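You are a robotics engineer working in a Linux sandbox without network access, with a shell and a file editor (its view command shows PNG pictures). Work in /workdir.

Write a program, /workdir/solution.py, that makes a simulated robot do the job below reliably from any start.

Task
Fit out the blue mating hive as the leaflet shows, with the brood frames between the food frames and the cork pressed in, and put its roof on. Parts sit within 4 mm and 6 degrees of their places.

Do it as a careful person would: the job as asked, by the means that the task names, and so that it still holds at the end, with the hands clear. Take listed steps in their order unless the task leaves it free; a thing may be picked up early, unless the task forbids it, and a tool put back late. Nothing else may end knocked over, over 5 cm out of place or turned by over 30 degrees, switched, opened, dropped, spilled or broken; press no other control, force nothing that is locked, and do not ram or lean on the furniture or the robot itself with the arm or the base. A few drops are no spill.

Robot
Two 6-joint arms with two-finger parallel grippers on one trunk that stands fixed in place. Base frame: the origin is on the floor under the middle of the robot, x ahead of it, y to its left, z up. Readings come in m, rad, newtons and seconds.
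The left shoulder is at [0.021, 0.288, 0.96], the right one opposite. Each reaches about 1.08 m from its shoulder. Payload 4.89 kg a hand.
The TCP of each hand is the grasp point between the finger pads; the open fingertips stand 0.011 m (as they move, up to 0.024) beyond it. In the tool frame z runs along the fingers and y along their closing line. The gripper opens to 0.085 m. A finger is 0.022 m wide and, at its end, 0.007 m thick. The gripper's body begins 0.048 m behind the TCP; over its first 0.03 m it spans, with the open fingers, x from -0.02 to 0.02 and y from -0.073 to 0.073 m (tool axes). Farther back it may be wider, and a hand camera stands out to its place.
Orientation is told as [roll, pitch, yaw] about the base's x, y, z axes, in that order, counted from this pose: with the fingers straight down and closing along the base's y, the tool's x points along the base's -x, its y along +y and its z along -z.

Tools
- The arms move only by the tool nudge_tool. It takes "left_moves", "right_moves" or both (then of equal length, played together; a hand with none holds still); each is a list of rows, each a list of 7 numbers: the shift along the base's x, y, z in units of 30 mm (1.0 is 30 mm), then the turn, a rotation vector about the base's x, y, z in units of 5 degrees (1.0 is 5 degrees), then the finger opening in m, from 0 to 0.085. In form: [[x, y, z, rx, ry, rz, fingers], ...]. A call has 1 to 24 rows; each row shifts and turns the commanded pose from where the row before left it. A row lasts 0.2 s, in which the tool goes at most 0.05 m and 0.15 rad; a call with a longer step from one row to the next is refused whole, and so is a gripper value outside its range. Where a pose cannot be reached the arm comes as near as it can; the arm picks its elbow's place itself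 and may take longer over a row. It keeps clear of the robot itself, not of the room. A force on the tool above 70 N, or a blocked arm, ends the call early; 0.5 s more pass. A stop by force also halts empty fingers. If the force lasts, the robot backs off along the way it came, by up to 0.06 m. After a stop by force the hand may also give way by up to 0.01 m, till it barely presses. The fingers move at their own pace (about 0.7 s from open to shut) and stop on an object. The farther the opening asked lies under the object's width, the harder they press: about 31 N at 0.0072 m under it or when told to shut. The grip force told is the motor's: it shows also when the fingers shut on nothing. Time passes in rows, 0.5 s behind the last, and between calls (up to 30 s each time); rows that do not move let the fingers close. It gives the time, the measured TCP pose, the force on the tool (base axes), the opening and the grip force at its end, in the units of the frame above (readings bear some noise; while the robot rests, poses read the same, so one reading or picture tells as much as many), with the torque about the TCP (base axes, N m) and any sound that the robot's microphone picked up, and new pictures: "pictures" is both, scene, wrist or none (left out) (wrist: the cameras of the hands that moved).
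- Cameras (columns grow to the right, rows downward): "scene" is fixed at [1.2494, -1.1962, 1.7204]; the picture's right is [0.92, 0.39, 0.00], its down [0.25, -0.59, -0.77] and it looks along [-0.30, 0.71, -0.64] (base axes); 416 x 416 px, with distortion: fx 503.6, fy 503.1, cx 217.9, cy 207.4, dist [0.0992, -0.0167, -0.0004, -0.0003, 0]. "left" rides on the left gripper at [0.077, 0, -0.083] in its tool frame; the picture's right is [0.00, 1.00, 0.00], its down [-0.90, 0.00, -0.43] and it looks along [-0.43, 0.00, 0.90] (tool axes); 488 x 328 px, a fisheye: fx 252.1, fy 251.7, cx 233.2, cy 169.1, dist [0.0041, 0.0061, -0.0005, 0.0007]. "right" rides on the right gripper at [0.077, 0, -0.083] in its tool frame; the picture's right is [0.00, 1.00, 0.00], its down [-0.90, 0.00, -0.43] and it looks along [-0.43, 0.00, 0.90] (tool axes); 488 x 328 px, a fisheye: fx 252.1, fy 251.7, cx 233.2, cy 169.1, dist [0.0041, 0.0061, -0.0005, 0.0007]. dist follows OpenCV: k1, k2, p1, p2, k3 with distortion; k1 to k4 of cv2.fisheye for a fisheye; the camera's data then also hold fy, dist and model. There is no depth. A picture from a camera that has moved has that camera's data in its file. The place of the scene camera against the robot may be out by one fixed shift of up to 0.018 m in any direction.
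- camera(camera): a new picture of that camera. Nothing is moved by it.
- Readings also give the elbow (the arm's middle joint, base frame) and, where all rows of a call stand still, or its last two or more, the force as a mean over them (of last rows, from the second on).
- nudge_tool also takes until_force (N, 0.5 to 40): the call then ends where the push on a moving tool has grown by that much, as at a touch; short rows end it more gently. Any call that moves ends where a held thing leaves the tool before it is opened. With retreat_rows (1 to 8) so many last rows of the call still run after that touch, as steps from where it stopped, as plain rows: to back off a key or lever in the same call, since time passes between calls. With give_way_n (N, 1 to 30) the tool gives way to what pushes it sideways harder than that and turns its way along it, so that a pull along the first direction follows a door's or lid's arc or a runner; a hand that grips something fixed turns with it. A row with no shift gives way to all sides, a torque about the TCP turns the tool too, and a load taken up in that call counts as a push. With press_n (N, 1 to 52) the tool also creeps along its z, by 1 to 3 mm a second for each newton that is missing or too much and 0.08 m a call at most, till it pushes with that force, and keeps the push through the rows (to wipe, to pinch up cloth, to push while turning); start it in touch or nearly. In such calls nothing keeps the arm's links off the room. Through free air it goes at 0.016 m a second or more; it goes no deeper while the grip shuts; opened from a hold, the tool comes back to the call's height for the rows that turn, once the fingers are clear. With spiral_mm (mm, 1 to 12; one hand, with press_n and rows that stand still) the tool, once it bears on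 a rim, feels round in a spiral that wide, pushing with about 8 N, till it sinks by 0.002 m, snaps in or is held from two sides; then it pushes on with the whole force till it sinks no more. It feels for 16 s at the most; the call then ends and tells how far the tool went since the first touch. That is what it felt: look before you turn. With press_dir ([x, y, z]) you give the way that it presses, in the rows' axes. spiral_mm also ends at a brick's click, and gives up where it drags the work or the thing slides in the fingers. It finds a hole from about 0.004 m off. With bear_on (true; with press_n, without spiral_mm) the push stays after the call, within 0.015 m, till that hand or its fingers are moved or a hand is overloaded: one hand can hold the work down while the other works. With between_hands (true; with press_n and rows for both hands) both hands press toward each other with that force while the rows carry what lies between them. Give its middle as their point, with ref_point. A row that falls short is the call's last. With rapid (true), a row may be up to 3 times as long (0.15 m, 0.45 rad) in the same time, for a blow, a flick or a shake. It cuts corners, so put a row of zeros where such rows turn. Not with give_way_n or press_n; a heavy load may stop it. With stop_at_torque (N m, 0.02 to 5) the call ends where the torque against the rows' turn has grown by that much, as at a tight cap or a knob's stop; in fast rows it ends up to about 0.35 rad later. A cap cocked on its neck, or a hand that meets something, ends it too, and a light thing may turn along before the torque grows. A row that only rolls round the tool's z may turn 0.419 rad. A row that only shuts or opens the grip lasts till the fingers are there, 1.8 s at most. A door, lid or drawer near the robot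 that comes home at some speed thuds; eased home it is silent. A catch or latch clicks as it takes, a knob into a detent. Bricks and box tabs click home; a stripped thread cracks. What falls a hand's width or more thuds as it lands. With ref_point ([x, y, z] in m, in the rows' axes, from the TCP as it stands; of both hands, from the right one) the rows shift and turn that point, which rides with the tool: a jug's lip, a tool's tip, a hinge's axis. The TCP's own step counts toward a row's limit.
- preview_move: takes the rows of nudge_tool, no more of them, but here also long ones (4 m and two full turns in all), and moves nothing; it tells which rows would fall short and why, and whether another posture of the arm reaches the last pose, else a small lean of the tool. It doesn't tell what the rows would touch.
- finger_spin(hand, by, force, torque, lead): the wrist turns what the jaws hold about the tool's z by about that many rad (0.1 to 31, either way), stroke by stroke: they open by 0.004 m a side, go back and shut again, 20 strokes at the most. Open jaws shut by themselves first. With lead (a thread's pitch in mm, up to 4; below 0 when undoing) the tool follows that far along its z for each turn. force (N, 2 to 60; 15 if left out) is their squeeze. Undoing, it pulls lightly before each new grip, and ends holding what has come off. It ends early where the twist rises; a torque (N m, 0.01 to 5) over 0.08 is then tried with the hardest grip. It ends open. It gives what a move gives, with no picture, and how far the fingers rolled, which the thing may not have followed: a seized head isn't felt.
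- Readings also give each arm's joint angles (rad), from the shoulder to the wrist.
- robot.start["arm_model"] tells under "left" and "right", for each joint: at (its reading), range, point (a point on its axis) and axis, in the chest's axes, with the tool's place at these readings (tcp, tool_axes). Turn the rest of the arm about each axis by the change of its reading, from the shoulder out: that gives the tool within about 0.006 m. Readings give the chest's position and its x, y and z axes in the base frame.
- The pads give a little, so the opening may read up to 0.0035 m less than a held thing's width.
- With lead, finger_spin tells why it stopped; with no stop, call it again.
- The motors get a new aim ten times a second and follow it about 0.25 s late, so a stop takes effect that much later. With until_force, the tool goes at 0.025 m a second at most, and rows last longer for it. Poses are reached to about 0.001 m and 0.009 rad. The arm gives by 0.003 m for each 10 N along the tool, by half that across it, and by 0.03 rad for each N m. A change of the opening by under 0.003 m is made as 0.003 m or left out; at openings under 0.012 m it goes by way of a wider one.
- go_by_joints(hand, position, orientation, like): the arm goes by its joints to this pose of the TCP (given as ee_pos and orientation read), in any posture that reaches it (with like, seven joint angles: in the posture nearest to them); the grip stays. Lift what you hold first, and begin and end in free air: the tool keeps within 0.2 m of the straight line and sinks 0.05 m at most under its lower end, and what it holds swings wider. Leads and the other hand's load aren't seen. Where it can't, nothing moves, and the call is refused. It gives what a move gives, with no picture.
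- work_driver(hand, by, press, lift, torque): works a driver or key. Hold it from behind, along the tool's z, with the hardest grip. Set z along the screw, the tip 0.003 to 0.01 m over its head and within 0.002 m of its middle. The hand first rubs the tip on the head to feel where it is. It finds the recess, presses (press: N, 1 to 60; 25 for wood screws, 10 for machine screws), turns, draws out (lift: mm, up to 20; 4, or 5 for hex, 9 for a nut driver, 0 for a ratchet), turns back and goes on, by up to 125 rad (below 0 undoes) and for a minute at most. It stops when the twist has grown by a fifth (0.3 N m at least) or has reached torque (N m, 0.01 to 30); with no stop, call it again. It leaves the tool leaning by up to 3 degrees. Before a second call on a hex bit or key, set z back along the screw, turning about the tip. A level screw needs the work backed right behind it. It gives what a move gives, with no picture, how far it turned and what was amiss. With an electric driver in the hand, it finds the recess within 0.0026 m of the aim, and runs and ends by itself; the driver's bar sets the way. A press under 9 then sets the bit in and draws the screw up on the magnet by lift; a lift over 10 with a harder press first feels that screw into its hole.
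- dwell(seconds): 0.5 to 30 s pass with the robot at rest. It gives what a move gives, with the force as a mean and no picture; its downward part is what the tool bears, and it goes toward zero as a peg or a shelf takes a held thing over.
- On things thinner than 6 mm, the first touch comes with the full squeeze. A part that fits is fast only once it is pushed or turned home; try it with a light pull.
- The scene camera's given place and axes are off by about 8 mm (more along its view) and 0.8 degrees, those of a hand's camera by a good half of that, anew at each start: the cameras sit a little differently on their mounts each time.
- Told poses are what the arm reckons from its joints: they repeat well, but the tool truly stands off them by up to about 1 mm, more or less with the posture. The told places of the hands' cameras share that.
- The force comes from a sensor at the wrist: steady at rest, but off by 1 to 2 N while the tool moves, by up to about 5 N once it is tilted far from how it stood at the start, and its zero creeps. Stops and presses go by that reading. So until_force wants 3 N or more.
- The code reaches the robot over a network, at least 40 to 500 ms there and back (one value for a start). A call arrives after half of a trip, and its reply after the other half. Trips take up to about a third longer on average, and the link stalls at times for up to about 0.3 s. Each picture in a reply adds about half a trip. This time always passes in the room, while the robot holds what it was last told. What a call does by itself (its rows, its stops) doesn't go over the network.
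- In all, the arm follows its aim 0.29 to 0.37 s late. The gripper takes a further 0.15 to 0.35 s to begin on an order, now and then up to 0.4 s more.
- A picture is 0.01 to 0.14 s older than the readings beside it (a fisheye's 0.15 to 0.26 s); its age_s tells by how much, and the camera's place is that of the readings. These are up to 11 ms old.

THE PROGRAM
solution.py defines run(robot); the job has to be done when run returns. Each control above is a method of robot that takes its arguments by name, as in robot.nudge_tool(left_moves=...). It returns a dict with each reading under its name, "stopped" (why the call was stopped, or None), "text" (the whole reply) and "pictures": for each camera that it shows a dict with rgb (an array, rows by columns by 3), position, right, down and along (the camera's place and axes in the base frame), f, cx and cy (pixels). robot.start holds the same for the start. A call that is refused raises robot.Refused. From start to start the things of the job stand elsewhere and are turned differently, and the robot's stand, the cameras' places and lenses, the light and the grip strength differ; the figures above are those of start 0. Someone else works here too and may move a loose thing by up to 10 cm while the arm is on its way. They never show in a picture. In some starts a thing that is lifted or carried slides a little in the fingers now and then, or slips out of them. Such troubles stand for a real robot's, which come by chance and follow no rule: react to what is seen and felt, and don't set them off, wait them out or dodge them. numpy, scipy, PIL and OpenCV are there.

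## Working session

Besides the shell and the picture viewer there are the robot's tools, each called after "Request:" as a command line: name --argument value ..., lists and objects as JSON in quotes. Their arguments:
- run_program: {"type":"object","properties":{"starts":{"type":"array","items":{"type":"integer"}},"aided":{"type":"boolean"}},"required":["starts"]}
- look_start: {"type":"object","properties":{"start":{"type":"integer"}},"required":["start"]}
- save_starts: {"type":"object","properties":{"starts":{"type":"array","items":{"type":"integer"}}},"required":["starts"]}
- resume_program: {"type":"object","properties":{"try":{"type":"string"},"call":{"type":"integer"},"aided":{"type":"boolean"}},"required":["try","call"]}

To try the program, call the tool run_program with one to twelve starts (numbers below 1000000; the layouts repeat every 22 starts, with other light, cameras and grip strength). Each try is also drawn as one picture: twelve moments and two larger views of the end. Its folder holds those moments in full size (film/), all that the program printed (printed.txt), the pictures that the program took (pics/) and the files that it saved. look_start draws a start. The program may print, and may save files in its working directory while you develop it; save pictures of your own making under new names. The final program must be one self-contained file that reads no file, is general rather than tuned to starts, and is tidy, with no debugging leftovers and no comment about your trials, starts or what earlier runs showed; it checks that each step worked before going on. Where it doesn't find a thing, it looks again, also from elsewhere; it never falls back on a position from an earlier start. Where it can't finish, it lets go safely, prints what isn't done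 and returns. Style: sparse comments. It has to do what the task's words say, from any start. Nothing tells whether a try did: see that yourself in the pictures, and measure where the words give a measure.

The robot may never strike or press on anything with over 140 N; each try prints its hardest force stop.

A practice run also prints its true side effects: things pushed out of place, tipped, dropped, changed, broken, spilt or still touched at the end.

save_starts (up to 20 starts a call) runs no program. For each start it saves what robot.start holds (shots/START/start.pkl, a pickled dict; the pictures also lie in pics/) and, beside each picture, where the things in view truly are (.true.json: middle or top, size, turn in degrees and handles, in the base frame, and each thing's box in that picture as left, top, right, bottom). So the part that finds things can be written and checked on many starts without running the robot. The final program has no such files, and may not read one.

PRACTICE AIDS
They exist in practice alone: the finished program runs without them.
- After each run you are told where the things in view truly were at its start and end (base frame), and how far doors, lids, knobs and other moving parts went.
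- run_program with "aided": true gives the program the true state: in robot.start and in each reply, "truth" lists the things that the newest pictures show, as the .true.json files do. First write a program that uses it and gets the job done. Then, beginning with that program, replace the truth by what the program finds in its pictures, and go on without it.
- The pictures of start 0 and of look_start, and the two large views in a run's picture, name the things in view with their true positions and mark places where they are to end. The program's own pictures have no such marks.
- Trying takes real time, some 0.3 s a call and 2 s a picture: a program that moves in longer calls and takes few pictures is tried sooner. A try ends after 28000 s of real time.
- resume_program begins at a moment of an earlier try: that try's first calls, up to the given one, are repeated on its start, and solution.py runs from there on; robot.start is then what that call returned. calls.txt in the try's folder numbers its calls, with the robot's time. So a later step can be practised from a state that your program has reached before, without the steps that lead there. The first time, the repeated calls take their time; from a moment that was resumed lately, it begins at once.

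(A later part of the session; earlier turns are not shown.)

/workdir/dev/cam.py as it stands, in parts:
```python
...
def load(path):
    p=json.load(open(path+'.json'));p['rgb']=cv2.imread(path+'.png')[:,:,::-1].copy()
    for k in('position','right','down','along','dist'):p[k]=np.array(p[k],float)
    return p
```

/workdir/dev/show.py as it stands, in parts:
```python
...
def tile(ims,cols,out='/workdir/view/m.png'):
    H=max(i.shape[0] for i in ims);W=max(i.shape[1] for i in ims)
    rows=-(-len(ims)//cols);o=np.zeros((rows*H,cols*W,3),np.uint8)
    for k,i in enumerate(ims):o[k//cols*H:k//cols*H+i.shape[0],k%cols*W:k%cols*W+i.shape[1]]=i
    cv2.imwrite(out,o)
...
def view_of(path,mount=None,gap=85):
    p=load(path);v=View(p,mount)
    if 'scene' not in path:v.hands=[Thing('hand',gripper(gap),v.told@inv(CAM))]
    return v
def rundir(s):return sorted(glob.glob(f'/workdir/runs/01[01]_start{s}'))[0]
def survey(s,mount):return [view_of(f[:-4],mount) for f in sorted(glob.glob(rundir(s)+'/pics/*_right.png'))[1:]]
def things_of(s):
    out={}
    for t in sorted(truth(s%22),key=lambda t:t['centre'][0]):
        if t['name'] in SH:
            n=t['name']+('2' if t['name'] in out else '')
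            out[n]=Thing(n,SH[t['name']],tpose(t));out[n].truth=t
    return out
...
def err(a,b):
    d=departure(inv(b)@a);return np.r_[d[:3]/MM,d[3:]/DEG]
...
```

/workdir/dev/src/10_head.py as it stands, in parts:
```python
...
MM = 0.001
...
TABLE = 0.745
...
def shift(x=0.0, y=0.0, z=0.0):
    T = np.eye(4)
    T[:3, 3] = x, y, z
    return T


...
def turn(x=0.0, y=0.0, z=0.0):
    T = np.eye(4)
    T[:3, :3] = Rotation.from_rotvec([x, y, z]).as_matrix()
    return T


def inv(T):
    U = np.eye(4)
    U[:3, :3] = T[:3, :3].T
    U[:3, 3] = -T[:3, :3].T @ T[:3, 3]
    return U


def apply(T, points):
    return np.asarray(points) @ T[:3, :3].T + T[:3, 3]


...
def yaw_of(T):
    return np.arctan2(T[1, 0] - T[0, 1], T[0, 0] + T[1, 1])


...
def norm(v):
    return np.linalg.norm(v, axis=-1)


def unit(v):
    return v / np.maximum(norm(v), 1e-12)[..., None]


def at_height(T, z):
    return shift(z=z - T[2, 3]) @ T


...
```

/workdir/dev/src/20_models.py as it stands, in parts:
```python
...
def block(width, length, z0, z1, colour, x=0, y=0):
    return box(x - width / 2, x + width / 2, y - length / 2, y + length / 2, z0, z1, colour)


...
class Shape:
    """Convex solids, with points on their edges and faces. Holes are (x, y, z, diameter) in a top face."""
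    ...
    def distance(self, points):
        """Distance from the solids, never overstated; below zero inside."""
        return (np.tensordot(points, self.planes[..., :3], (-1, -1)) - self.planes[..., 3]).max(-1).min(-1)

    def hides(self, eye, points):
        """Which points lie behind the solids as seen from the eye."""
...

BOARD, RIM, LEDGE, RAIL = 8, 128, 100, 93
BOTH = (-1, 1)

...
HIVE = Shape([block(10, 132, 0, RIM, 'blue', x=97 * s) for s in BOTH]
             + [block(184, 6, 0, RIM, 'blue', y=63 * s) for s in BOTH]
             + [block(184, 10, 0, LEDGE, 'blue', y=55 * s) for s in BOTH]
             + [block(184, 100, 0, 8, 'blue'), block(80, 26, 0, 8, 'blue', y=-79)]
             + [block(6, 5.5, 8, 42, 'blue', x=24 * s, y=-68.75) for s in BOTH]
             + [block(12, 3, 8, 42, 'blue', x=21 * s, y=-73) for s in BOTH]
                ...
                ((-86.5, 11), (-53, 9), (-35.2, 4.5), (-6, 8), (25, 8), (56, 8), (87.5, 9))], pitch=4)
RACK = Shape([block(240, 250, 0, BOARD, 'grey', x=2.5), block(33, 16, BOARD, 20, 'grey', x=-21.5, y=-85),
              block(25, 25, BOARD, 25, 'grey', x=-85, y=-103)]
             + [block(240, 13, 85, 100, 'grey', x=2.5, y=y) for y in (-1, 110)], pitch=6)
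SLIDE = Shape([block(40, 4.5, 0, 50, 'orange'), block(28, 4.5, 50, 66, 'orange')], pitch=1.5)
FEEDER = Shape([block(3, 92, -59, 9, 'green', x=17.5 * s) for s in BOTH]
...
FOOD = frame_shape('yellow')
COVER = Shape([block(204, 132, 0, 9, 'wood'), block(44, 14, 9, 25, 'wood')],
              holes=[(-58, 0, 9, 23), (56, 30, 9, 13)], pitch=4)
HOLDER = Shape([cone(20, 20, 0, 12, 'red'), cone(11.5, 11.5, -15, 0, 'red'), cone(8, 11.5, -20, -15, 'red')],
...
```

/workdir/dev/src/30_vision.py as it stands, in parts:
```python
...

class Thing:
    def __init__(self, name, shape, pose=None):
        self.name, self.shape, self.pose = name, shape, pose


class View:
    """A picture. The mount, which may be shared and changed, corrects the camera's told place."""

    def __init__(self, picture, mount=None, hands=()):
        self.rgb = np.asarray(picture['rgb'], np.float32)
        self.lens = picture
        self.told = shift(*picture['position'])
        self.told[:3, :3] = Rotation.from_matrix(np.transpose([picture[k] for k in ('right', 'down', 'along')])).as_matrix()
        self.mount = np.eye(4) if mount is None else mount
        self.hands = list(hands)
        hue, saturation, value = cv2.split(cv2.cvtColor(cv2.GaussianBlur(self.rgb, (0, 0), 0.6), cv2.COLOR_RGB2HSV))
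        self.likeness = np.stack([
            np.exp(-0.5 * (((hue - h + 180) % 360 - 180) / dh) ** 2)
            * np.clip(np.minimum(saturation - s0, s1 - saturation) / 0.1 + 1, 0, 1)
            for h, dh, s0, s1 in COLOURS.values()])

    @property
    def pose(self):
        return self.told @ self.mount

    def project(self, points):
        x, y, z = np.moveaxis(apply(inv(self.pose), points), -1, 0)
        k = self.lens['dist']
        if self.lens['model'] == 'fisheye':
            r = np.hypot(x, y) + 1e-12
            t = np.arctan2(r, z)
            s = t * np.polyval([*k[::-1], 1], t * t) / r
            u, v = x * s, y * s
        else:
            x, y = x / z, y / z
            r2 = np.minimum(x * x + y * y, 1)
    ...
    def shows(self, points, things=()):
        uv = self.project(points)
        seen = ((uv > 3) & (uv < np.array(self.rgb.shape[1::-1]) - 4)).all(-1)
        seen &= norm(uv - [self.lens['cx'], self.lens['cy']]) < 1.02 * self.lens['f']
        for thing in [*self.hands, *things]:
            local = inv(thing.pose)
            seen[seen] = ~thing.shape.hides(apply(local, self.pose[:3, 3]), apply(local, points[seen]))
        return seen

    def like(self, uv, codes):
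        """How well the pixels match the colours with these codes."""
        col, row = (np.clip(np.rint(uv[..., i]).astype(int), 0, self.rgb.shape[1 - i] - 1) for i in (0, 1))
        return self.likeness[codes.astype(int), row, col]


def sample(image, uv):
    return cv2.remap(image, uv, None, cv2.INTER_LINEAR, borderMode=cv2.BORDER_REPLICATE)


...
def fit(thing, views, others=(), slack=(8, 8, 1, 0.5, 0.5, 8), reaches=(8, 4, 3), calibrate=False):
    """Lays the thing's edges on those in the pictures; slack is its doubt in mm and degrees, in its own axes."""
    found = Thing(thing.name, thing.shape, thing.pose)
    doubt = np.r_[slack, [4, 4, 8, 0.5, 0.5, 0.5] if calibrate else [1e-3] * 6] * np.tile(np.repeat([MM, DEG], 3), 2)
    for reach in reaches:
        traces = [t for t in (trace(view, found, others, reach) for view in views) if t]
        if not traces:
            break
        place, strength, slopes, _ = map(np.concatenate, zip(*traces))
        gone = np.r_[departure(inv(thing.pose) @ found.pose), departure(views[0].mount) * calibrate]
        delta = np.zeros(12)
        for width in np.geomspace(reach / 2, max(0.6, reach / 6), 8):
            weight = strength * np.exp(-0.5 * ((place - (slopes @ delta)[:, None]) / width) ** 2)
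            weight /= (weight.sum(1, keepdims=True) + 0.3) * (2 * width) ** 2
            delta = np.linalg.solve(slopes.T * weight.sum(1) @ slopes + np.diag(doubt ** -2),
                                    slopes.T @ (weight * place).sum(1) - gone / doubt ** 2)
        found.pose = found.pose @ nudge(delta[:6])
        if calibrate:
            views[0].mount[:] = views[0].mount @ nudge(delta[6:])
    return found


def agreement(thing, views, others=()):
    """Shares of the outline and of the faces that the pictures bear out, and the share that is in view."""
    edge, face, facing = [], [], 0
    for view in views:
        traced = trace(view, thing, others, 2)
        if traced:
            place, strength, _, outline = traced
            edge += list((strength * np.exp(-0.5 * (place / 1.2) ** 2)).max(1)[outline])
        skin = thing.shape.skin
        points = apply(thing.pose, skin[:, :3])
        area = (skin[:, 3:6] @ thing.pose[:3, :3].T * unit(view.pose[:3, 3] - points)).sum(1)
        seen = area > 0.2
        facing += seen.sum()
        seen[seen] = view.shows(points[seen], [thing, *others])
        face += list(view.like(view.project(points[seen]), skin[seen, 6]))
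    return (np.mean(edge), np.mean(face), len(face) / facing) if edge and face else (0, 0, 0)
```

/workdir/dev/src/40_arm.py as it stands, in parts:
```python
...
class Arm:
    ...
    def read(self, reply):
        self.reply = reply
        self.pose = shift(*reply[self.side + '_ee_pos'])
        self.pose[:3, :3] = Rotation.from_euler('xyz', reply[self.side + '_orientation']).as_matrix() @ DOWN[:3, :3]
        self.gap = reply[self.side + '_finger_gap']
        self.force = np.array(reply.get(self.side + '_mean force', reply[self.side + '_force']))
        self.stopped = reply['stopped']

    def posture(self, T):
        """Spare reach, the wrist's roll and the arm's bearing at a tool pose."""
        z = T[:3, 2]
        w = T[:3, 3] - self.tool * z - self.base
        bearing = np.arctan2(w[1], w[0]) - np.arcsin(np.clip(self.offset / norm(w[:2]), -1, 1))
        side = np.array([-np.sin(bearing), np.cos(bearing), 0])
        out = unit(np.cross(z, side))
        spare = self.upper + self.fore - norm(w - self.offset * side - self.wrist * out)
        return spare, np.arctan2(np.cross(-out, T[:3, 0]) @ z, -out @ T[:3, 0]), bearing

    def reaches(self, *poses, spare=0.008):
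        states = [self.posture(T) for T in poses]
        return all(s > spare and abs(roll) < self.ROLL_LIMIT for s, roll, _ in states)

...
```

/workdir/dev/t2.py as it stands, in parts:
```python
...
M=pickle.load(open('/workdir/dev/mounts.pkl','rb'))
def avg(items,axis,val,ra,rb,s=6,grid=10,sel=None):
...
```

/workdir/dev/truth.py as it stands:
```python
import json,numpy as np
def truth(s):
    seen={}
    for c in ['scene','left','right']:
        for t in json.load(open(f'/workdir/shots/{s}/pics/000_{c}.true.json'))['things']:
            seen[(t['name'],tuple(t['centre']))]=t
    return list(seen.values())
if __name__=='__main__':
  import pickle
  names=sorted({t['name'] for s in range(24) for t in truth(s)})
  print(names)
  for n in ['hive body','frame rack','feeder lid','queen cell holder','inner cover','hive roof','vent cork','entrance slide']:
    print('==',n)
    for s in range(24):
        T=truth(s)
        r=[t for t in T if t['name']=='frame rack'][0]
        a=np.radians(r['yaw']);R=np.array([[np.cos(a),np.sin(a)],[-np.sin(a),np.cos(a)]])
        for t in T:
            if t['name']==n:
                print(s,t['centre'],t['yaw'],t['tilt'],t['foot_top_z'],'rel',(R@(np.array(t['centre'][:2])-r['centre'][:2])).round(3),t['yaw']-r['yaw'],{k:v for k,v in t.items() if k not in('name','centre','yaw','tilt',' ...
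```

```bash
cd /workdir && cat > dev/t4.py <<'EOF'
import sys;sys.argv.append('x')
exec(open('/workdir/dev/t2.py').read())
F=pickle.load(open('/workdir/dev/fits.pkl','rb'))
VV={s:survey(s,M[s][0]) for s in M}
def I(n,idx,flat=False):
    out=[]
    for s in M:
        T=things_of(s)
        if T[n].truth['tilt']>0:continue
        P=F[s][n]
        if flat:P=at_height(shift(*P[:3,3])@turn(z=yaw_of(T[n].pose if flat==2 else P)),T[n].pose[2,3])
        out+=[(VV[s][i],P) for i in idx]
    return out
ims=[avg(I('frame rack',[0],1),'z',100,(-130,130),(-20,125),s=3),avg(I('frame rack',[0],1),'z',8,(-130,130),(-135,10),s=3),
avg(I('inner cover',[6],1),'z',11,(-110,110),(-72,72),s=3.4),avg(I('hive roof',[5,6],1),'z',38,(-120,120),(-80,80),s=3)]
tile(ims,2)
EOF
python3 dev/t4.py; ls runs/005_start13/pics runs/006_start13/pics runs/007_start15/pics | grep png | tr '\n' ' '
```

```text
000_left.png 000_right.png 000_scene.png 002_right.png 003_right.png 005_right.png 006_right.png 007_right.png 009_right.png 010_right.png 011_right.png 013_right.png 014_right.png 015_right.png 017_right.png 000_left.png 000_right.png 000_scene.png 001_right.png 002_right.png 004_right.png 005_right.png 007_right.png 008_right.png 010_right.png 011_right.png 013_right.png 014_right.png 015_right.png 017_right.png 018_right.png 020_right.png 021_right.png 023_right.png 024_right.png 028_right.png 000_left.png 000_right.png 000_scene.png 002_right.png 004_right.png 005_right.png 007_right.png 008_right.png 010_right.png 011_right.png 013_right.png 014_right.png 016_right.png 018_right.png 019_right.png 021_right.png 022_right.png 024_right.png 025_right.png 
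```

View /workdir/view/m.png

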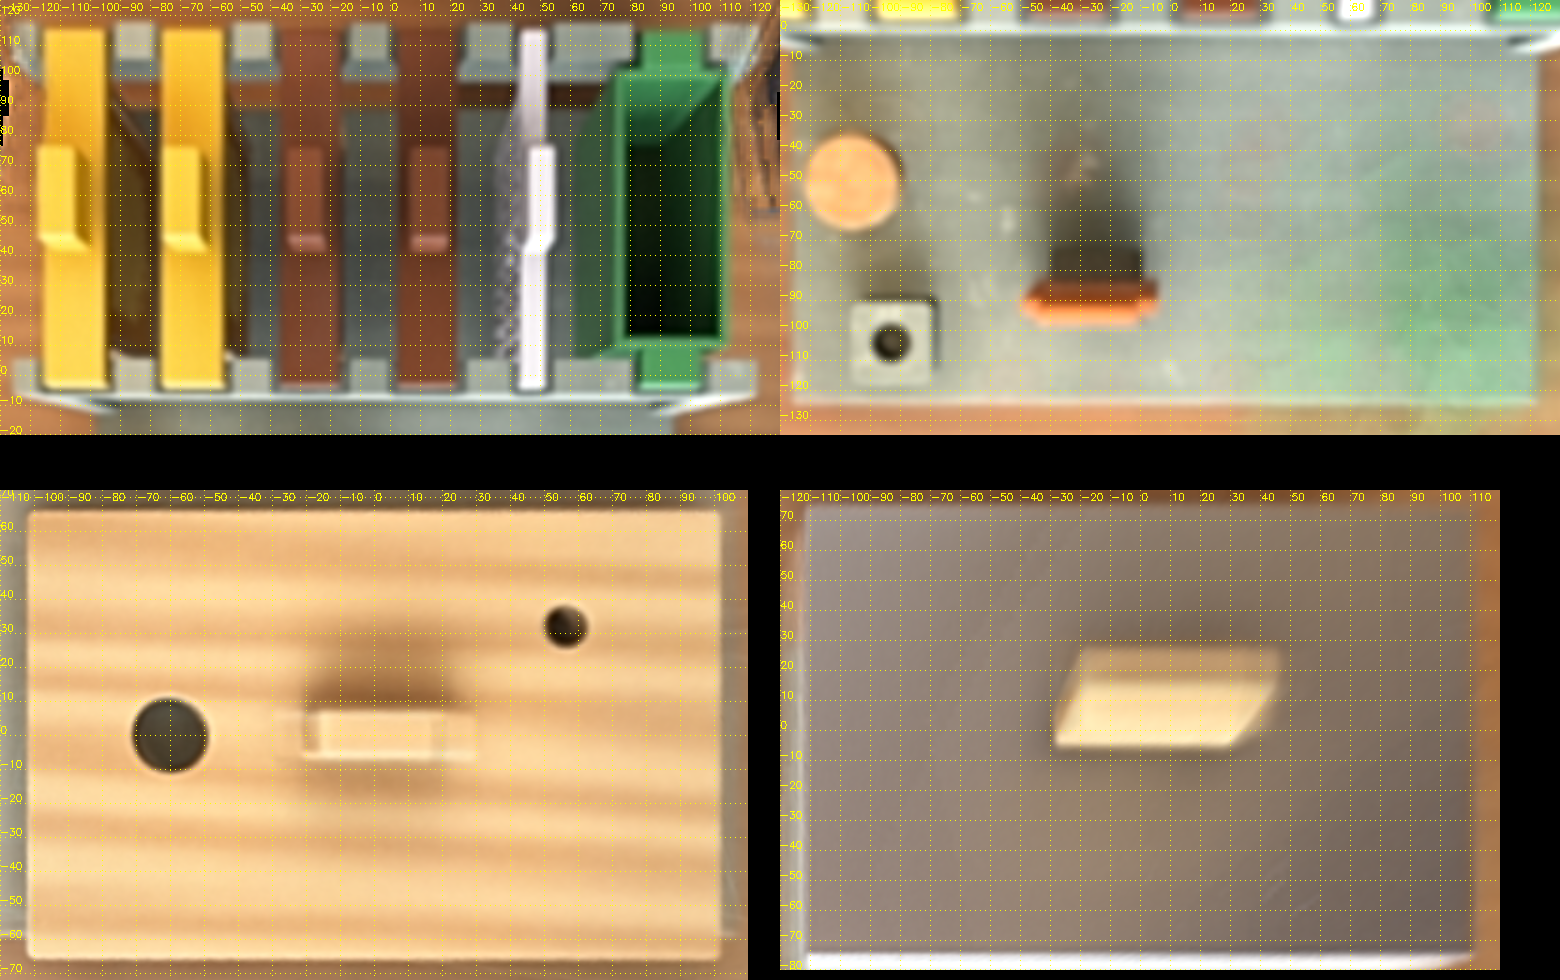

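```bash
cd /workdir && python3 - <<'EOF'
s=open('dev/src/20_models.py').read()
s=s.replace("""RACK = Shape([block(240, 250, 0, BOARD, 'grey', x=2.5), block(33, 16, BOARD, 20, 'grey', x=-21.5, y=-85),
              block(25, 25, BOARD, 25, 'grey', x=-85, y=-103)]
             + [block(240, 13, 85, 100, 'grey', x=2.5, y=y) for y in (-1, 110)], pitch=6)""",
"""RACK = Shape([block(248, 250, 0, BOARD, 'grey'), block(32, 20, BOARD, 20, 'grey', x=-21.5, y=-85),
              block(25, 25, BOARD, 28, 'grey', x=-88, y=-102)]
             + [block(248, 13, 85, 98, 'grey', y=y) for y in (-1.5, 110.5)]
             + [block(10, 10, BOARD, 85, 'grey', x=119 * s, y=y) for s in BOTH for y in (-1.5, 110.5)], pitch=6)""")
s=s.replace("""block(204, 132, 0, 9, 'wood'), block(44, 14, 9, 25, 'wood')],
              holes=[(-58, 0, 9, 23), (56, 30, 9, 13)]""","""block(204, 132, 0, 11, 'wood'), block(44, 14, 11, 25, 'wood')],
              holes=[(-60, 0, 11, 23), (56, 32, 11, 13)]""")
open('dev/src/20_models.py','w').write(s)
EOF
cat >> dev/src/30_vision.py <<'EOF'


def search(shape, rest, views, centre, radius, count=4):
    """Likely poses near the centre for a shape that lies as at rest, from its look from above."""
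    rest = shift(-rest[0, 3], -rest[1, 3]) @ rest
    extent = norm(apply(rest, shape.corners)[:, :2]).max()
    cell = np.clip(extent / 15, 2 * MM, 6 * MM)
    n, pad = int(radius / cell), int(extent / cell) + 2
    axis = np.arange(-n - pad, n + pad + 1) * cell
    ground = np.stack(np.meshgrid(axis + centre[0], axis + centre[1], indexing='ij'), -1)

    def from_above(marks, rise):
        marks = marks[rise > 0.6]
        marks = marks[~shape.hides(rest[2, :3] * 10, marks[:, :3])]
        return marks[np.random.default_rng(0).permutation(len(marks))[:60]]

    up = rest[2, :3]
    skin = from_above(shape.skin, shape.skin[:, 3:6] @ up)
    rises = np.sort([shape.edges[:, 6:9] @ up, shape.edges[:, 9:12] @ up], 0)
    edges = from_above(shape.edges, (rises[1] > 0.1) & (rises[0] < 0.1) & (abs(shape.edges[:, 3:6] @ up) < 0.7))

    @functools.cache
    def layer(level):
        points = np.dstack([ground, np.full(ground.shape[:2], level * 3 * cell)])
        coarse = points[::4, ::4]
        seen = [cv2.resize(view.shows(coarse.reshape(-1, 3)).reshape(coarse.shape[:2]).astype(np.float32),
                           points.shape[:2]) > 0.99 for view in views]
        return [view.project(points) for view in views], np.array(seen)

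    def blend(maps, seen):
        return ((np.array(maps) * seen).sum(0) + 0.02) / (seen.sum(0) + 0.1)

    @functools.cache
    def colour_map(level, code):
        places, seen = layer(level)
        return blend([view.like(uv, np.array(code)) for view, uv in zip(views, places)], seen)

    @functools.cache
    def step_map(level, eighth):
        places, seen = layer(level)
        d = 1.3 * np.array([-np.sin(eighth * np.pi / 8), np.cos(eighth * np.pi / 8)])
        maps = []
        for view, uv in zip(views, places):
            flat = cv2.GaussianBlur(sample(view.rgb, uv), (0, 0), 0.6)
            a, b = (cv2.warpAffine(flat, np.array([[1, 0, s * d[1]], [0, 1, s * d[0]]]), flat.shape[:2]) for s in BOTH)
            step = norm(a - b) / (flat.mean(-1) + 60)
            maps.append(step ** 2 / (step ** 2 + 0.25 ** 2))
        return blend(maps, seen)

    def gather(source, points, kinds):
        total = 0
        for (i, j), z, kind in zip(np.rint(points[:, :2] / cell).astype(int) + pad, points[:, 2], kinds):
            total = total + source(round(z / (3 * cell)), kind)[i:i + 2 * n + 1, j:j + 2 * n + 1]
        return total / len(points)

    turns = 1 if shape.round and abs(up[2]) > 0.9 else 72
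    poses = [turn(z=2 * np.pi * k / turns) @ rest for k in range(turns)]
    scores = []
    for T in poses:
        along = edges[:, 3:6] @ T[:3, :3].T
        eighths = np.rint(np.arctan2(along[:, 1], along[:, 0]) * 8 / np.pi).astype(int) % 8
        scores.append(gather(colour_map, apply(T, skin[:, :3]), skin[:, 6]) * gather(step_map, apply(T, edges[:, :3]), eighths))
    scores, found = np.array(scores, np.float32), []
    for _ in range(count):
        k, i, j = np.unravel_index(scores.argmax(), scores.shape)
        found.append(shift(*ground[i + pad, j + pad]) @ poses[k])
        scores[np.arange(k - 4, k + 5) % turns, max(i - 4, 0):i + 5, max(j - 4, 0):j + 5] = 0
    return found
EOF
cat > dev/t5.py <<'EOF'
exec(open('/workdir/dev/show.py').read())
import pickle,time
M=pickle.load(open('/workdir/dev/mounts.pkl','rb'))
FULL=Shape([block(248,250,0,8,'grey')]+[block(20,118,93,102,c,x=x,y=54.5) for x,c in((-102.5,'yellow'),(-63.5,'yellow'),(-24.5,'brown'),(14.5,'brown'))],pitch=6)
R={}
for s in M:
    T=things_of(s);V0=[view_of(rundir(s)+f'/pics/000_{c}') for c in('scene','left','right')]
    for n in('hive body','frame rack','inner cover','hive roof'):
      for tag,vs in(('scene',V0[:1]),('all',V0)):
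        t=T[n];t0=time.time();rest=shift(z=t.pose[2,3])
        c=search(t.shape,rest,vs,(0.7,-0.2),0.6,count=4)
        best=[]
        for P in c:
            f=fit(Thing(n,t.shape,P),vs[:1],slack=(30,30,10,1,1,10),reaches=(6,4,2));a=agreement(f,vs[:1]);best.append((a[0]*a[1]*min(1,a[2]/.5),f.pose))
        sc,P=max(best,key=lambda b:b[0])
        e=err(P,t.pose);e0=err(c[0],t.pose)
        R.setdefault((n,tag),[]).append(f"{norm(e[:2]):.0f}/{(e[5]+90)%180-90:.0f}/{sc:.2f}")
print(time.time()-t0)
for k,v in R.items():print(k,' '.join(v))
EOF
python3 dev/t5.py
```

```text
0.6210141181945801
('hive body', 'scene') 29/-0/0.61 34/-1/0.66 21/1/0.75 18/0/0.56 25/-0/0.69 15/0/0.37 13/1/0.69 32/0/0.57 30/-1/0.67 22/-0/0.70 25/-1/0.73 17/-0/0.71 9/-1/0.49 9/1/0.59 38/1/0.61 41/0/0.72 28/0/0.33 28/-1/0.60 21/0/0.52 17/1/0.66 21/1/0.63 3/1/0.68
('hive body', 'all') 29/-0/0.61 34/-1/0.66 21/1/0.75 18/0/0.56 25/-0/0.69 14/0/0.37 13/1/0.69 32/0/0.57 30/-1/0.67 22/-0/0.70 25/-1/0.73 17/-0/0.71 9/-1/0.49 9/1/0.59 38/1/0.61 41/0/0.72 13/-25/0.12 28/-1/0.60 21/0/0.52 17/1/0.66 21/1/0.61 3/1/0.68
('frame rack', 'scene') 495/17/0.29 430/65/0.23 533/-62/0.34 530/13/0.26 635/2/0.26 17/-0/0.23 691/3/0.25 41/-2/0.24 625/-18/0.27 498/74/0.33 528/62/0.18 494/52/0.24 748/-4/0.26 3/1/0.37 432/-51/0.30 516/-6/0.28 603/26/0.25 571/39/0.28 425/54/0.18 702/-11/0.27 522/-10/0.25 571/9/0.31
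('frame rack', 'all') 535/39/0.24 738/-15/0.25 729/4/0.26 398/-0/0.21 516/90/0.22 445/-69/0.22 624/13/0.23 724/3/0.24 625/-18/0.27 558/-8/0.29 572/48/0.18 641/-8/0.28 748/-4/0.26 546/-25/0.26 669/1/0.19 653/-4/0.24 603/26/0.25 555/-18/0.29 521/1/0.24 672/-22/0.25 18/0/0.34 623/10/0.26
('inner cover', 'scene') 27/0/0.60 34/-1/0.58 21/1/0.66 11/-1/0.61 29/-1/0.72 15/1/0.52 9/1/0.68 27/1/0.56 24/-0/0.55 26/-0/0.35 29/0/0.63 15/-0/0.55 6/-1/0.62 10/1/0.45 33/1/0.60 48/1/0.52 30/0/0.33 11/-0/0.65 15/0/0.65 18/0/0.63 20/1/0.58 10/0/0.60
('inner cover', 'all') 62/3/0.27 34/-1/0.58 21/1/0.66 11/-1/0.61 29/-1/0.72 15/1/0.52 9/1/0.68 27/1/0.56 24/-0/0.55 233/-89/0.22 29/0/0.63 15/-0/0.55 7/-1/0.62 10/1/0.45 33/1/0.60 51/1/0.47 54/23/0.33 11/-0/0.65 15/0/0.65 19/0/0.63 20/1/0.58 10/0/0.61
('hive roof', 'scene') 26/1/0.60 35/-0/0.56 472/-56/0.35 17/0/0.56 445/25/0.29 13/-0/0.74 11/1/0.77 29/0/0.69 28/-0/0.69 26/0/0.61 25/-0/0.58 20/0/0.76 11/-0/0.69 14/-0/0.74 33/1/0.60 45/0/0.66 27/0/0.48 28/-0/0.69 19/0/0.57 5/1/0.61 21/0/0.73 6/1/0.72
('hive roof', 'all') 26/0/0.58 35/-0/0.56 417/33/0.29 17/0/0.56 444/25/0.29 284/-71/0.22 12/1/0.77 29/0/0.69 28/-0/0.69 494/80/0.29 25/-0/0.58 20/0/0.75 11/-0/0.69 14/-0/0.74 33/1/0.60 45/0/0.66 27/0/0.48 792/21/0.26 19/0/0.57 5/1/0.61 21/0/0.73 6/1/0.72
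```

```bash
cd /workdir && cat > dev/t5.py <<'EOF'
exec(open('/workdir/dev/show.py').read())
import pickle,time
M=pickle.load(open('/workdir/dev/mounts.pkl','rb'))
FULL=Shape([block(248,250,0,8,'grey')]+[block(20,118,93,102,c,x=x,y=54.5) for x,c in((-102.5,'yellow'),(-63.5,'yellow'),(-24.5,'brown'),(14.5,'brown'))]+[block(38,92,34,102,'green',x=95.5,y=54.5)],pitch=6)
R={}
for s in M:
    T=things_of(s);V=survey(s,M[s][0]);V0=view_of(rundir(s)+f'/pics/000_scene')
    for n,tag,vs,sh,rad in(('frame rack','full-scene',[V0],FULL,.6),('frame rack','full-hive4',V[1:5],FULL,.6),('frame rack','rackview',V[:1],RACK,.1),('inner cover','hive4',V[1:5],COVER,.6),('hive roof','hive4',V[1:5],ROOF,.6),
        ('feeder lid','r',V[:1],LID,.3),('queen cell holder','r',V[:1],HOLDER,.3),('vent cork','r',V[:1],CORK,.3),('entrance slide','r',V[:1],SLIDE,.3),('entrance slide','r+',V[:5],SLIDE,.3),('queen excluder','r',V[:1],EXCLUDER,.3),('frame feeder','r',V[:1],FEEDER,.3)):
        t=T[n];t0=time.time();rest=shift(z=t.pose[2,3])
        cen=T['hive body'].pose[:2,3] if rad>.5 else T['frame rack'].pose[:2,3]
        c=search(sh,rest,vs,cen,rad,count=4)
        best=[]
        for P in c:
            f=fit(Thing(n,sh,P),vs,slack=(30,30,5,1,1,10) if rad>.5 else(6,6,4,3,3,6),reaches=(6,4,2));a=agreement(f,vs);best.append((a[0]*a[1],f.pose))
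        sc,P=max(best,key=lambda b:b[0])
        e=err(P,t.pose)
        wrong=max([0]+[b[0] for b in best if norm(err(b[1],t.pose)[:2])>(60 if rad>.5 else 10)])
        R.setdefault((n,tag),[]).append((norm(e[:2]),sc,wrong,time.time()-t0))
for k,v in R.items():
    v=np.array(v);ok=v[:,0]<(60 if 'scene' in k[1] else 8)
    print(k,'bad',np.where(~ok)[0],'err',v[ok,0].max().round(1),'score min/med',v[ok,1].min().round(2),np.median(v[ok,1]).round(2),'wrong max',v[:,2].max().round(2),'t',v[:,3].mean().round(1))
EOF
time python3 dev/t5.py
```

```text
('frame rack', 'full-scene') bad [] err 37.0 score min/med 0.3 0.39 wrong max 0.2 t 0.6
('frame rack', 'full-hive4') bad [] err 2.7 score min/med 0.25 0.39 wrong max 0.2 t 1.1
('frame rack', 'rackview') bad [] err 2.1 score min/med 0.18 0.24 wrong max 0.08 t 0.2
('inner cover', 'hive4') bad [] err 5.0 score min/med 0.25 0.5 wrong max 0.18 t 0.9
('hive roof', 'hive4') bad [] err 3.8 score min/med 0.49 0.59 wrong max 0.24 t 0.9
('feeder lid', 'r') bad [ 2  4  6  8  9 13 16 17 18] err 3.7 score min/med 0.51 0.6 wrong max 0.52 t 0.4
('queen cell holder', 'r') bad [17 18 19] err 4.1 score min/med 0.19 0.62 wrong max 0.17 t 0.1
('vent cork', 'r') bad [] err 2.3 score min/med 0.47 0.68 wrong max 0.41 t 0.1
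('entrance slide', 'r') bad [ 2  4 11 16] err 3.3 score min/med 0.13 0.38 wrong max 0.5 t 1.0
('entrance slide', 'r+') bad [ 0 13 20] err 4.8 score min/med 0.13 0.4 wrong max 0.45 t 2.0
('queen excluder', 'r') bad [16 18] err 3.6 score min/med 0.43 0.48 wrong max 0.77 t 0.3
('frame feeder', 'r') bad [] err 4.9 score min/med 0.41 0.5 wrong max 0.21 t 0.3
real	3m1.523s
user	3m9.540s
sys	0m4.529s
```

```bash
cd /workdir && python3 - <<'EOF'
s=open('dev/src/30_vision.py').read()
s=s.replace('''class Thing:
    def __init__(self, name, shape, pose=None):
        self.name, self.shape, self.pose = name, shape, pose
''','''class Thing:
    """A shape at a pose. It moves along with what it rides on."""

    def __init__(self, name, shape, pose=None):
        self.name, self.shape, self.local, self.carrier = name, shape, pose, None

    @property
    def pose(self):
        return self.carrier.pose @ self.local if self.carrier else self.local

    @pose.setter
    def pose(self, T):
        self.local = inv(self.carrier.pose) @ T if self.carrier else T

    @property
    def corners(self):
        return apply(self.pose, self.shape.corners)

    def ride(self, carrier):
        pose, self.carrier = self.pose, carrier
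        self.pose = pose

    def at(self, pose):
        return Thing(self.name, self.shape, pose)

    def clearance(self, other):
        """The gap between the two, exact enough when it is small."""
        a, b = self.corners, other.corners
        apart = np.maximum(a.min(0) - b.max(0), b.min(0) - a.max(0)).max()
        if apart > 0.02:
            return apart
        T = inv(other.pose) @ self.pose
        return min(other.shape.distance(apply(T, self.shape.edges[:, :3])).min(),
                   self.shape.distance(apply(inv(T), other.shape.edges[:, :3])).min())
''')
s=s.replace('''        for thing in [*self.hands, *things]:
            local = inv(thing.pose)
            seen[seen] = ~thing.shape.hides(apply(local, self.pose[:3, 3]), apply(local, points[seen]))
        return seen
''','''        eye = self.pose[:3, 3]
        rays = unit(points - eye)
        for thing in [*self.hands, *things]:
            corners, local = thing.corners, inv(thing.pose)
            middle = corners.mean(0)
            near = seen & (norm(np.cross(middle - eye, rays)) < norm(corners - middle).max())
            seen[near] = ~thing.shape.hides(apply(local, eye), apply(local, points[near]))
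        return seen
''')
s=s.replace("found = Thing(thing.name, thing.shape, thing.pose)","found = thing.at(thing.pose)")
s=s.replace("def search(shape, rest, views, centre, radius, count=4):","def search(shape, rest, views, others, centre, radius, count=4):")
s=s.replace("view.shows(coarse.reshape(-1, 3))","view.shows(coarse.reshape(-1, 3), others)")
s=s.replace('''    """Shares of the outline and of the faces that the pictures bear out, and the share that is in view."""''','''    """How well the pictures bear out the thing's outline and colour, from 0 to 1."""''')
s=s.replace("return (np.mean(edge), np.mean(face), len(face) / facing) if edge and face else (0, 0, 0)","return np.mean(edge) * np.mean(face) * min(1, 3 * len(face) / facing) if edge and face else 0.0")
s+='''

def best_fit(thing, poses, views, others, slack, reaches=(8, 4, 3)):
    """The best of the fits that begin at these poses, with its agreement."""
    fits = [fit(thing.at(pose), views, others, slack, reaches) for pose in poses]
    return max(((found.pose, agreement(found, views, others)) for found in fits), key=lambda result: result[1])
'''
open('dev/src/30_vision.py','w').write(s)

s=open('dev/src/20_models.py').read()
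s=s.replace('''BOARD, RIM, LEDGE, RAIL = 8, 128, 100, 93''','''BOARD, RIM, LEDGE, RAIL = 8, 128, 100, 93
RACK_SLOTS = (-102.5, -63.5, -24.5, 14.5, 49.5, 95.5)''')
s=s.replace('''SLIDE = Shape''','''LOADED_RACK = Shape([block(248, 250, 0, BOARD, 'grey'), block(38, 92, 34, 102, 'green', x=RACK_SLOTS[-1], y=54.5)]
                    + [block(20, 118, RAIL, 102, colour, x=x, y=54.5)
                       for x, colour in zip(RACK_SLOTS, ('yellow', 'yellow', 'brown', 'brown'))], pitch=6)
SLIDE = Shape''')
open('dev/src/20_models.py','w').write(s)

s=open('dev/src/40_arm.py').read()
a=s.index('    def posture');b=s.index('    def reaches')
s=s[:a]+'''    def wrist_joints(self, T):
        """The middles of the wrist's housings at a tool pose, from the hand inward, and the arm's bearing."""
        last = T[:3, 3] - self.tool * T[:3, 2]
        w = last - self.base
        bearing = np.arctan2(w[1], w[0]) - np.arcsin(np.clip(self.offset / norm(w[:2]), -1, 1))
        side = np.array([-np.sin(bearing), np.cos(bearing), 0])
        middle = last - self.wrist * unit(np.cross(T[:3, 2], side))
        return np.array([last, middle, middle - self.offset * side]), bearing

    def posture(self, T):
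        """Spare reach, the wrist's roll and the arm's bearing at a tool pose."""
        (last, middle, first), bearing = self.wrist_joints(T)
        roll = np.arctan2(np.cross(middle - last, T[:3, 0]) @ T[:3, 2], (middle - last) @ T[:3, 0])
        return self.upper + self.fore - norm(first - self.base), roll, bearing

'''+s[b:]
open('dev/src/40_arm.py','w').write(s)
EOF
cat > dev/t6.py <<'EOF'
exec(open('/workdir/dev/show.py').read())
import pickle,time
M=pickle.load(open('/workdir/dev/mounts.pkl','rb'))
for s in M:
    T=things_of(s);mount=np.eye(4);V=survey(s,mount)[1:5];h=T['hive body'];t0=time.time()
    c=h.pose[:2,3]+[.03,-.03];P=[]
    for v in V:
        p,sc=best_fit(h,search(HIVE,shift(z=TABLE),[v],[],c,.12,2),[v],[],(20,20,10,1,1,10),(12,6,3));P.append((p,sc))
    mean=shift(*np.mean([p[:2,3] for p,_ in P],0),TABLE)@turn(z=yaw_of(P[0][0]))
    out=[]
    for flip in(0,np.pi):
        mount[:]=np.eye(4)
        f=fit(h.at(mean@turn(z=flip)),V,slack=(8,8,.3,.1,.1,8),reaches=(14,8,4,3,2),calibrate=True)
        e=err(f.pose,M[s][1]);out.append((abs(e[5])>90,round(agreement(f,V),3),np.array([agreement(f,[v]) for v in V]),e[:2],err(mount,M[s][0])))
    out.sort(key=lambda o:o[0])
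    print(s,np.array([p[1] for p in P]),out[0][1],out[1][1],out[0][2],out[0][3],np.abs(out[0][4]).max().round(2),round(time.time()-t0,1))
EOF
python3 dev/t6.py
```

```text
110 [0.06 0.36 0.53 0.42] 0.076 0.062 [0.07 0.06 0.08 0.09] [21.14  3.07] 10.97 1.4
111 [0.06 0.67 0.57 0.59] 0.084 0.084 [0.07 0.1  0.06 0.1 ] [26.46 -0.18] 5.5 1.3
112 [0.05 0.67 0.58 0.67] 0.076 0.078 [0.07 0.06 0.08 0.1 ] [-15.91  -5.08] 13.9 1.3
113 [0.65 0.56 0.59 0.59] 0.566 0.506 [0.62 0.57 0.58 0.53] [-0.17  0.12] 0.51 1.3
114 [0.6  0.62 0.57 0.77] 0.628 0.537 [0.6  0.6  0.57 0.79] [-0.12  0.14] 0.78 1.6
115 [0.06 0.64 0.76 0.76] 0.064 0.061 [0.05 0.05 0.08 0.09] [23.19 14.02] 1.61 1.3
116 [0.09 0.09 0.66 0.58] 0.209 0.14 [0.15 0.21 0.32 0.19] [33.63 -0.13] 4.12 1.2
117 [0.42 0.64 0.79 0.77] 0.616 0.534 [0.42 0.65 0.73 0.78] [-0.23 -0.03] 0.93 1.3
118 [0.58 0.58 0.71 0.68] 0.619 0.555 [0.55 0.58 0.7  0.69] [-0.1   0.11] 0.76 1.2
119 [0.17 0.62 0.71 0.79] 0.423 0.454 [0.35 0.39 0.51 0.48] [-10.12  -0.04] 0.2 1.3
120 [0.62 0.68 0.54 0.83] 0.648 0.553 [0.61 0.68 0.54 0.84] [0.03 0.04] 0.27 1.5
121 [0.42 0.61 0.69 0.8 ] 0.604 0.504 [0.43 0.61 0.69 0.79] [-0.16 -0.05] 0.83 1.3
122 [0.21 0.77 0.5  0.72] 0.688 0.611 [0.61 0.65 0.78 0.72] [-0.11 -0.1 ] 0.72 1.3
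123 [0.45 0.66 0.62 0.73] 0.591 0.491 [0.45 0.64 0.62 0.73] [-0.12  0.03] 0.58 1.3
124 [0.07 0.61 0.76 0.75] 0.092 0.08 [0.07 0.11 0.11 0.09] [ 4.93 27.58] 12.8 1.3
125 [0.62 0.7  0.74 0.74] 0.697 0.602 [0.63 0.7  0.74 0.74] [-0.08  0.11] 0.57 1.4
126 [0.05 0.6  0.54 0.54] 0.122 0.163 [0.09 0.12 0.17 0.13] [18.38  0.78] 7.39 1.3
127 [0.6  0.61 0.54 0.76] 0.644 0.552 [0.59 0.61 0.66 0.77] [-0.11  0.01] 0.46 1.6
128 [0.28 0.59 0.73 0.76] 0.652 0.54 [0.58 0.59 0.73 0.76] [-0.04  0.08] 0.69 1.4
129 [0.53 0.51 0.48 0.71] 0.543 0.467 [0.52 0.52 0.48 0.71] [-0.03  0.14] 0.44 1.8
130 [0.62 0.61 0.2  0.77] 0.605 0.52 [0.61 0.6  0.51 0.75] [-0.09  0.05] 0.39 1.3
131 [0.59 0.59 0.51 0.76] 0.596 0.511 [0.59 0.59 0.5  0.75] [-0.07  0.01] 0.49 1.4
```

```bash
cd /workdir && sed -i 's/level \* 3 \* cell/level * cell/; s/round(z \/ (3 \* cell))/round(z \/ cell)/' dev/src/30_vision.py && sed -i 's/V=survey(s,mount)\[1:5\]/V=survey(s,mount);V=[V[2],V[4],V[1],V[3]]/; s/best_fit(h,search/best_fit(h,[p for p,_ in P]+search/' dev/t6.py && python3 dev/t6.py
```

```text
110 [0.11 0.41 0.47 0.53] 0.439 0.39 [0.37 0.42 0.45 0.54] [-0.06 -0.04] 0.75 1.7
111 [0.67 0.58 0.59 0.58] 0.588 0.537 [0.68 0.51 0.59 0.58] [-0.08  0.01] 0.71 1.6
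112 [0.67 0.67 0.67 0.58] 0.633 0.557 [0.65 0.65 0.66 0.57] [-0.01 -0.05] 1.02 1.7
113 [0.56 0.59 0.65 0.6 ] 0.566 0.505 [0.57 0.53 0.62 0.58] [-0.17  0.12] 0.51 2.4
114 [0.62 0.77 0.59 0.57] 0.628 0.537 [0.6  0.79 0.6  0.57] [-0.12  0.14] 0.78 2.5
115 [0.64 0.76 0.42 0.76] 0.619 0.536 [0.65 0.79 0.42 0.75] [-0.04 -0.04] 0.61 2.3
116 [0.13 0.58 0.5  0.65] 0.555 0.488 [0.49 0.58 0.5  0.65] [-0.01 -0.11] 0.46 2.3
117 [0.64 0.7  0.42 0.79] 0.616 0.535 [0.65 0.78 0.42 0.73] [-0.23 -0.02] 0.95 2.1
118 [0.58 0.68 0.58 0.71] 0.618 0.555 [0.58 0.69 0.54 0.7 ] [-0.1   0.11] 0.77 1.8
119 [0.62 0.79 0.6  0.77] 0.686 0.641 [0.61 0.8  0.61 0.78] [-0.08  0.03] 0.55 1.6
120 [0.68 0.83 0.62 0.54] 0.648 0.554 [0.68 0.84 0.61 0.54] [0.03 0.04] 0.27 1.9
121 [0.61 0.8  0.42 0.69] 0.605 0.505 [0.61 0.79 0.43 0.69] [-0.16 -0.05] 0.83 1.7
122 [0.77 0.7  0.6  0.77] 0.688 0.612 [0.65 0.72 0.61 0.78] [-0.11 -0.1 ] 0.73 1.6
123 [0.66 0.73 0.45 0.62] 0.592 0.491 [0.64 0.73 0.45 0.62] [-0.12  0.03] 0.58 1.7
124 [0.61 0.75 0.43 0.76] 0.605 0.535 [0.6  0.74 0.42 0.76] [-0.01 -0.  ] 0.27 1.6
125 [0.7  0.74 0.63 0.74] 0.698 0.602 [0.7  0.74 0.63 0.74] [-0.08  0.1 ] 0.57 1.7
126 [0.12 0.54 0.31 0.68] 0.565 0.501 [0.52 0.55 0.51 0.68] [-0.07 -0.14] 0.41 1.6
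127 [0.61 0.76 0.6  0.66] 0.643 0.552 [0.61 0.77 0.59 0.66] [-0.12  0.01] 0.46 2.0
128 [0.59 0.76 0.58 0.73] 0.651 0.54 [0.59 0.76 0.58 0.73] [-0.04  0.08] 0.68 1.7
129 [0.51 0.71 0.53 0.48] 0.542 0.467 [0.51 0.7  0.52 0.48] [-0.03  0.14] 0.46 1.7
130 [0.61 0.76 0.62 0.51] 0.606 0.519 [0.6  0.75 0.62 0.51] [-0.09  0.05] 0.39 1.7
131 [0.59 0.76 0.59 0.52] 0.596 0.51 [0.59 0.75 0.59 0.5 ] [-0.08  0.01] 0.49 1.7
```

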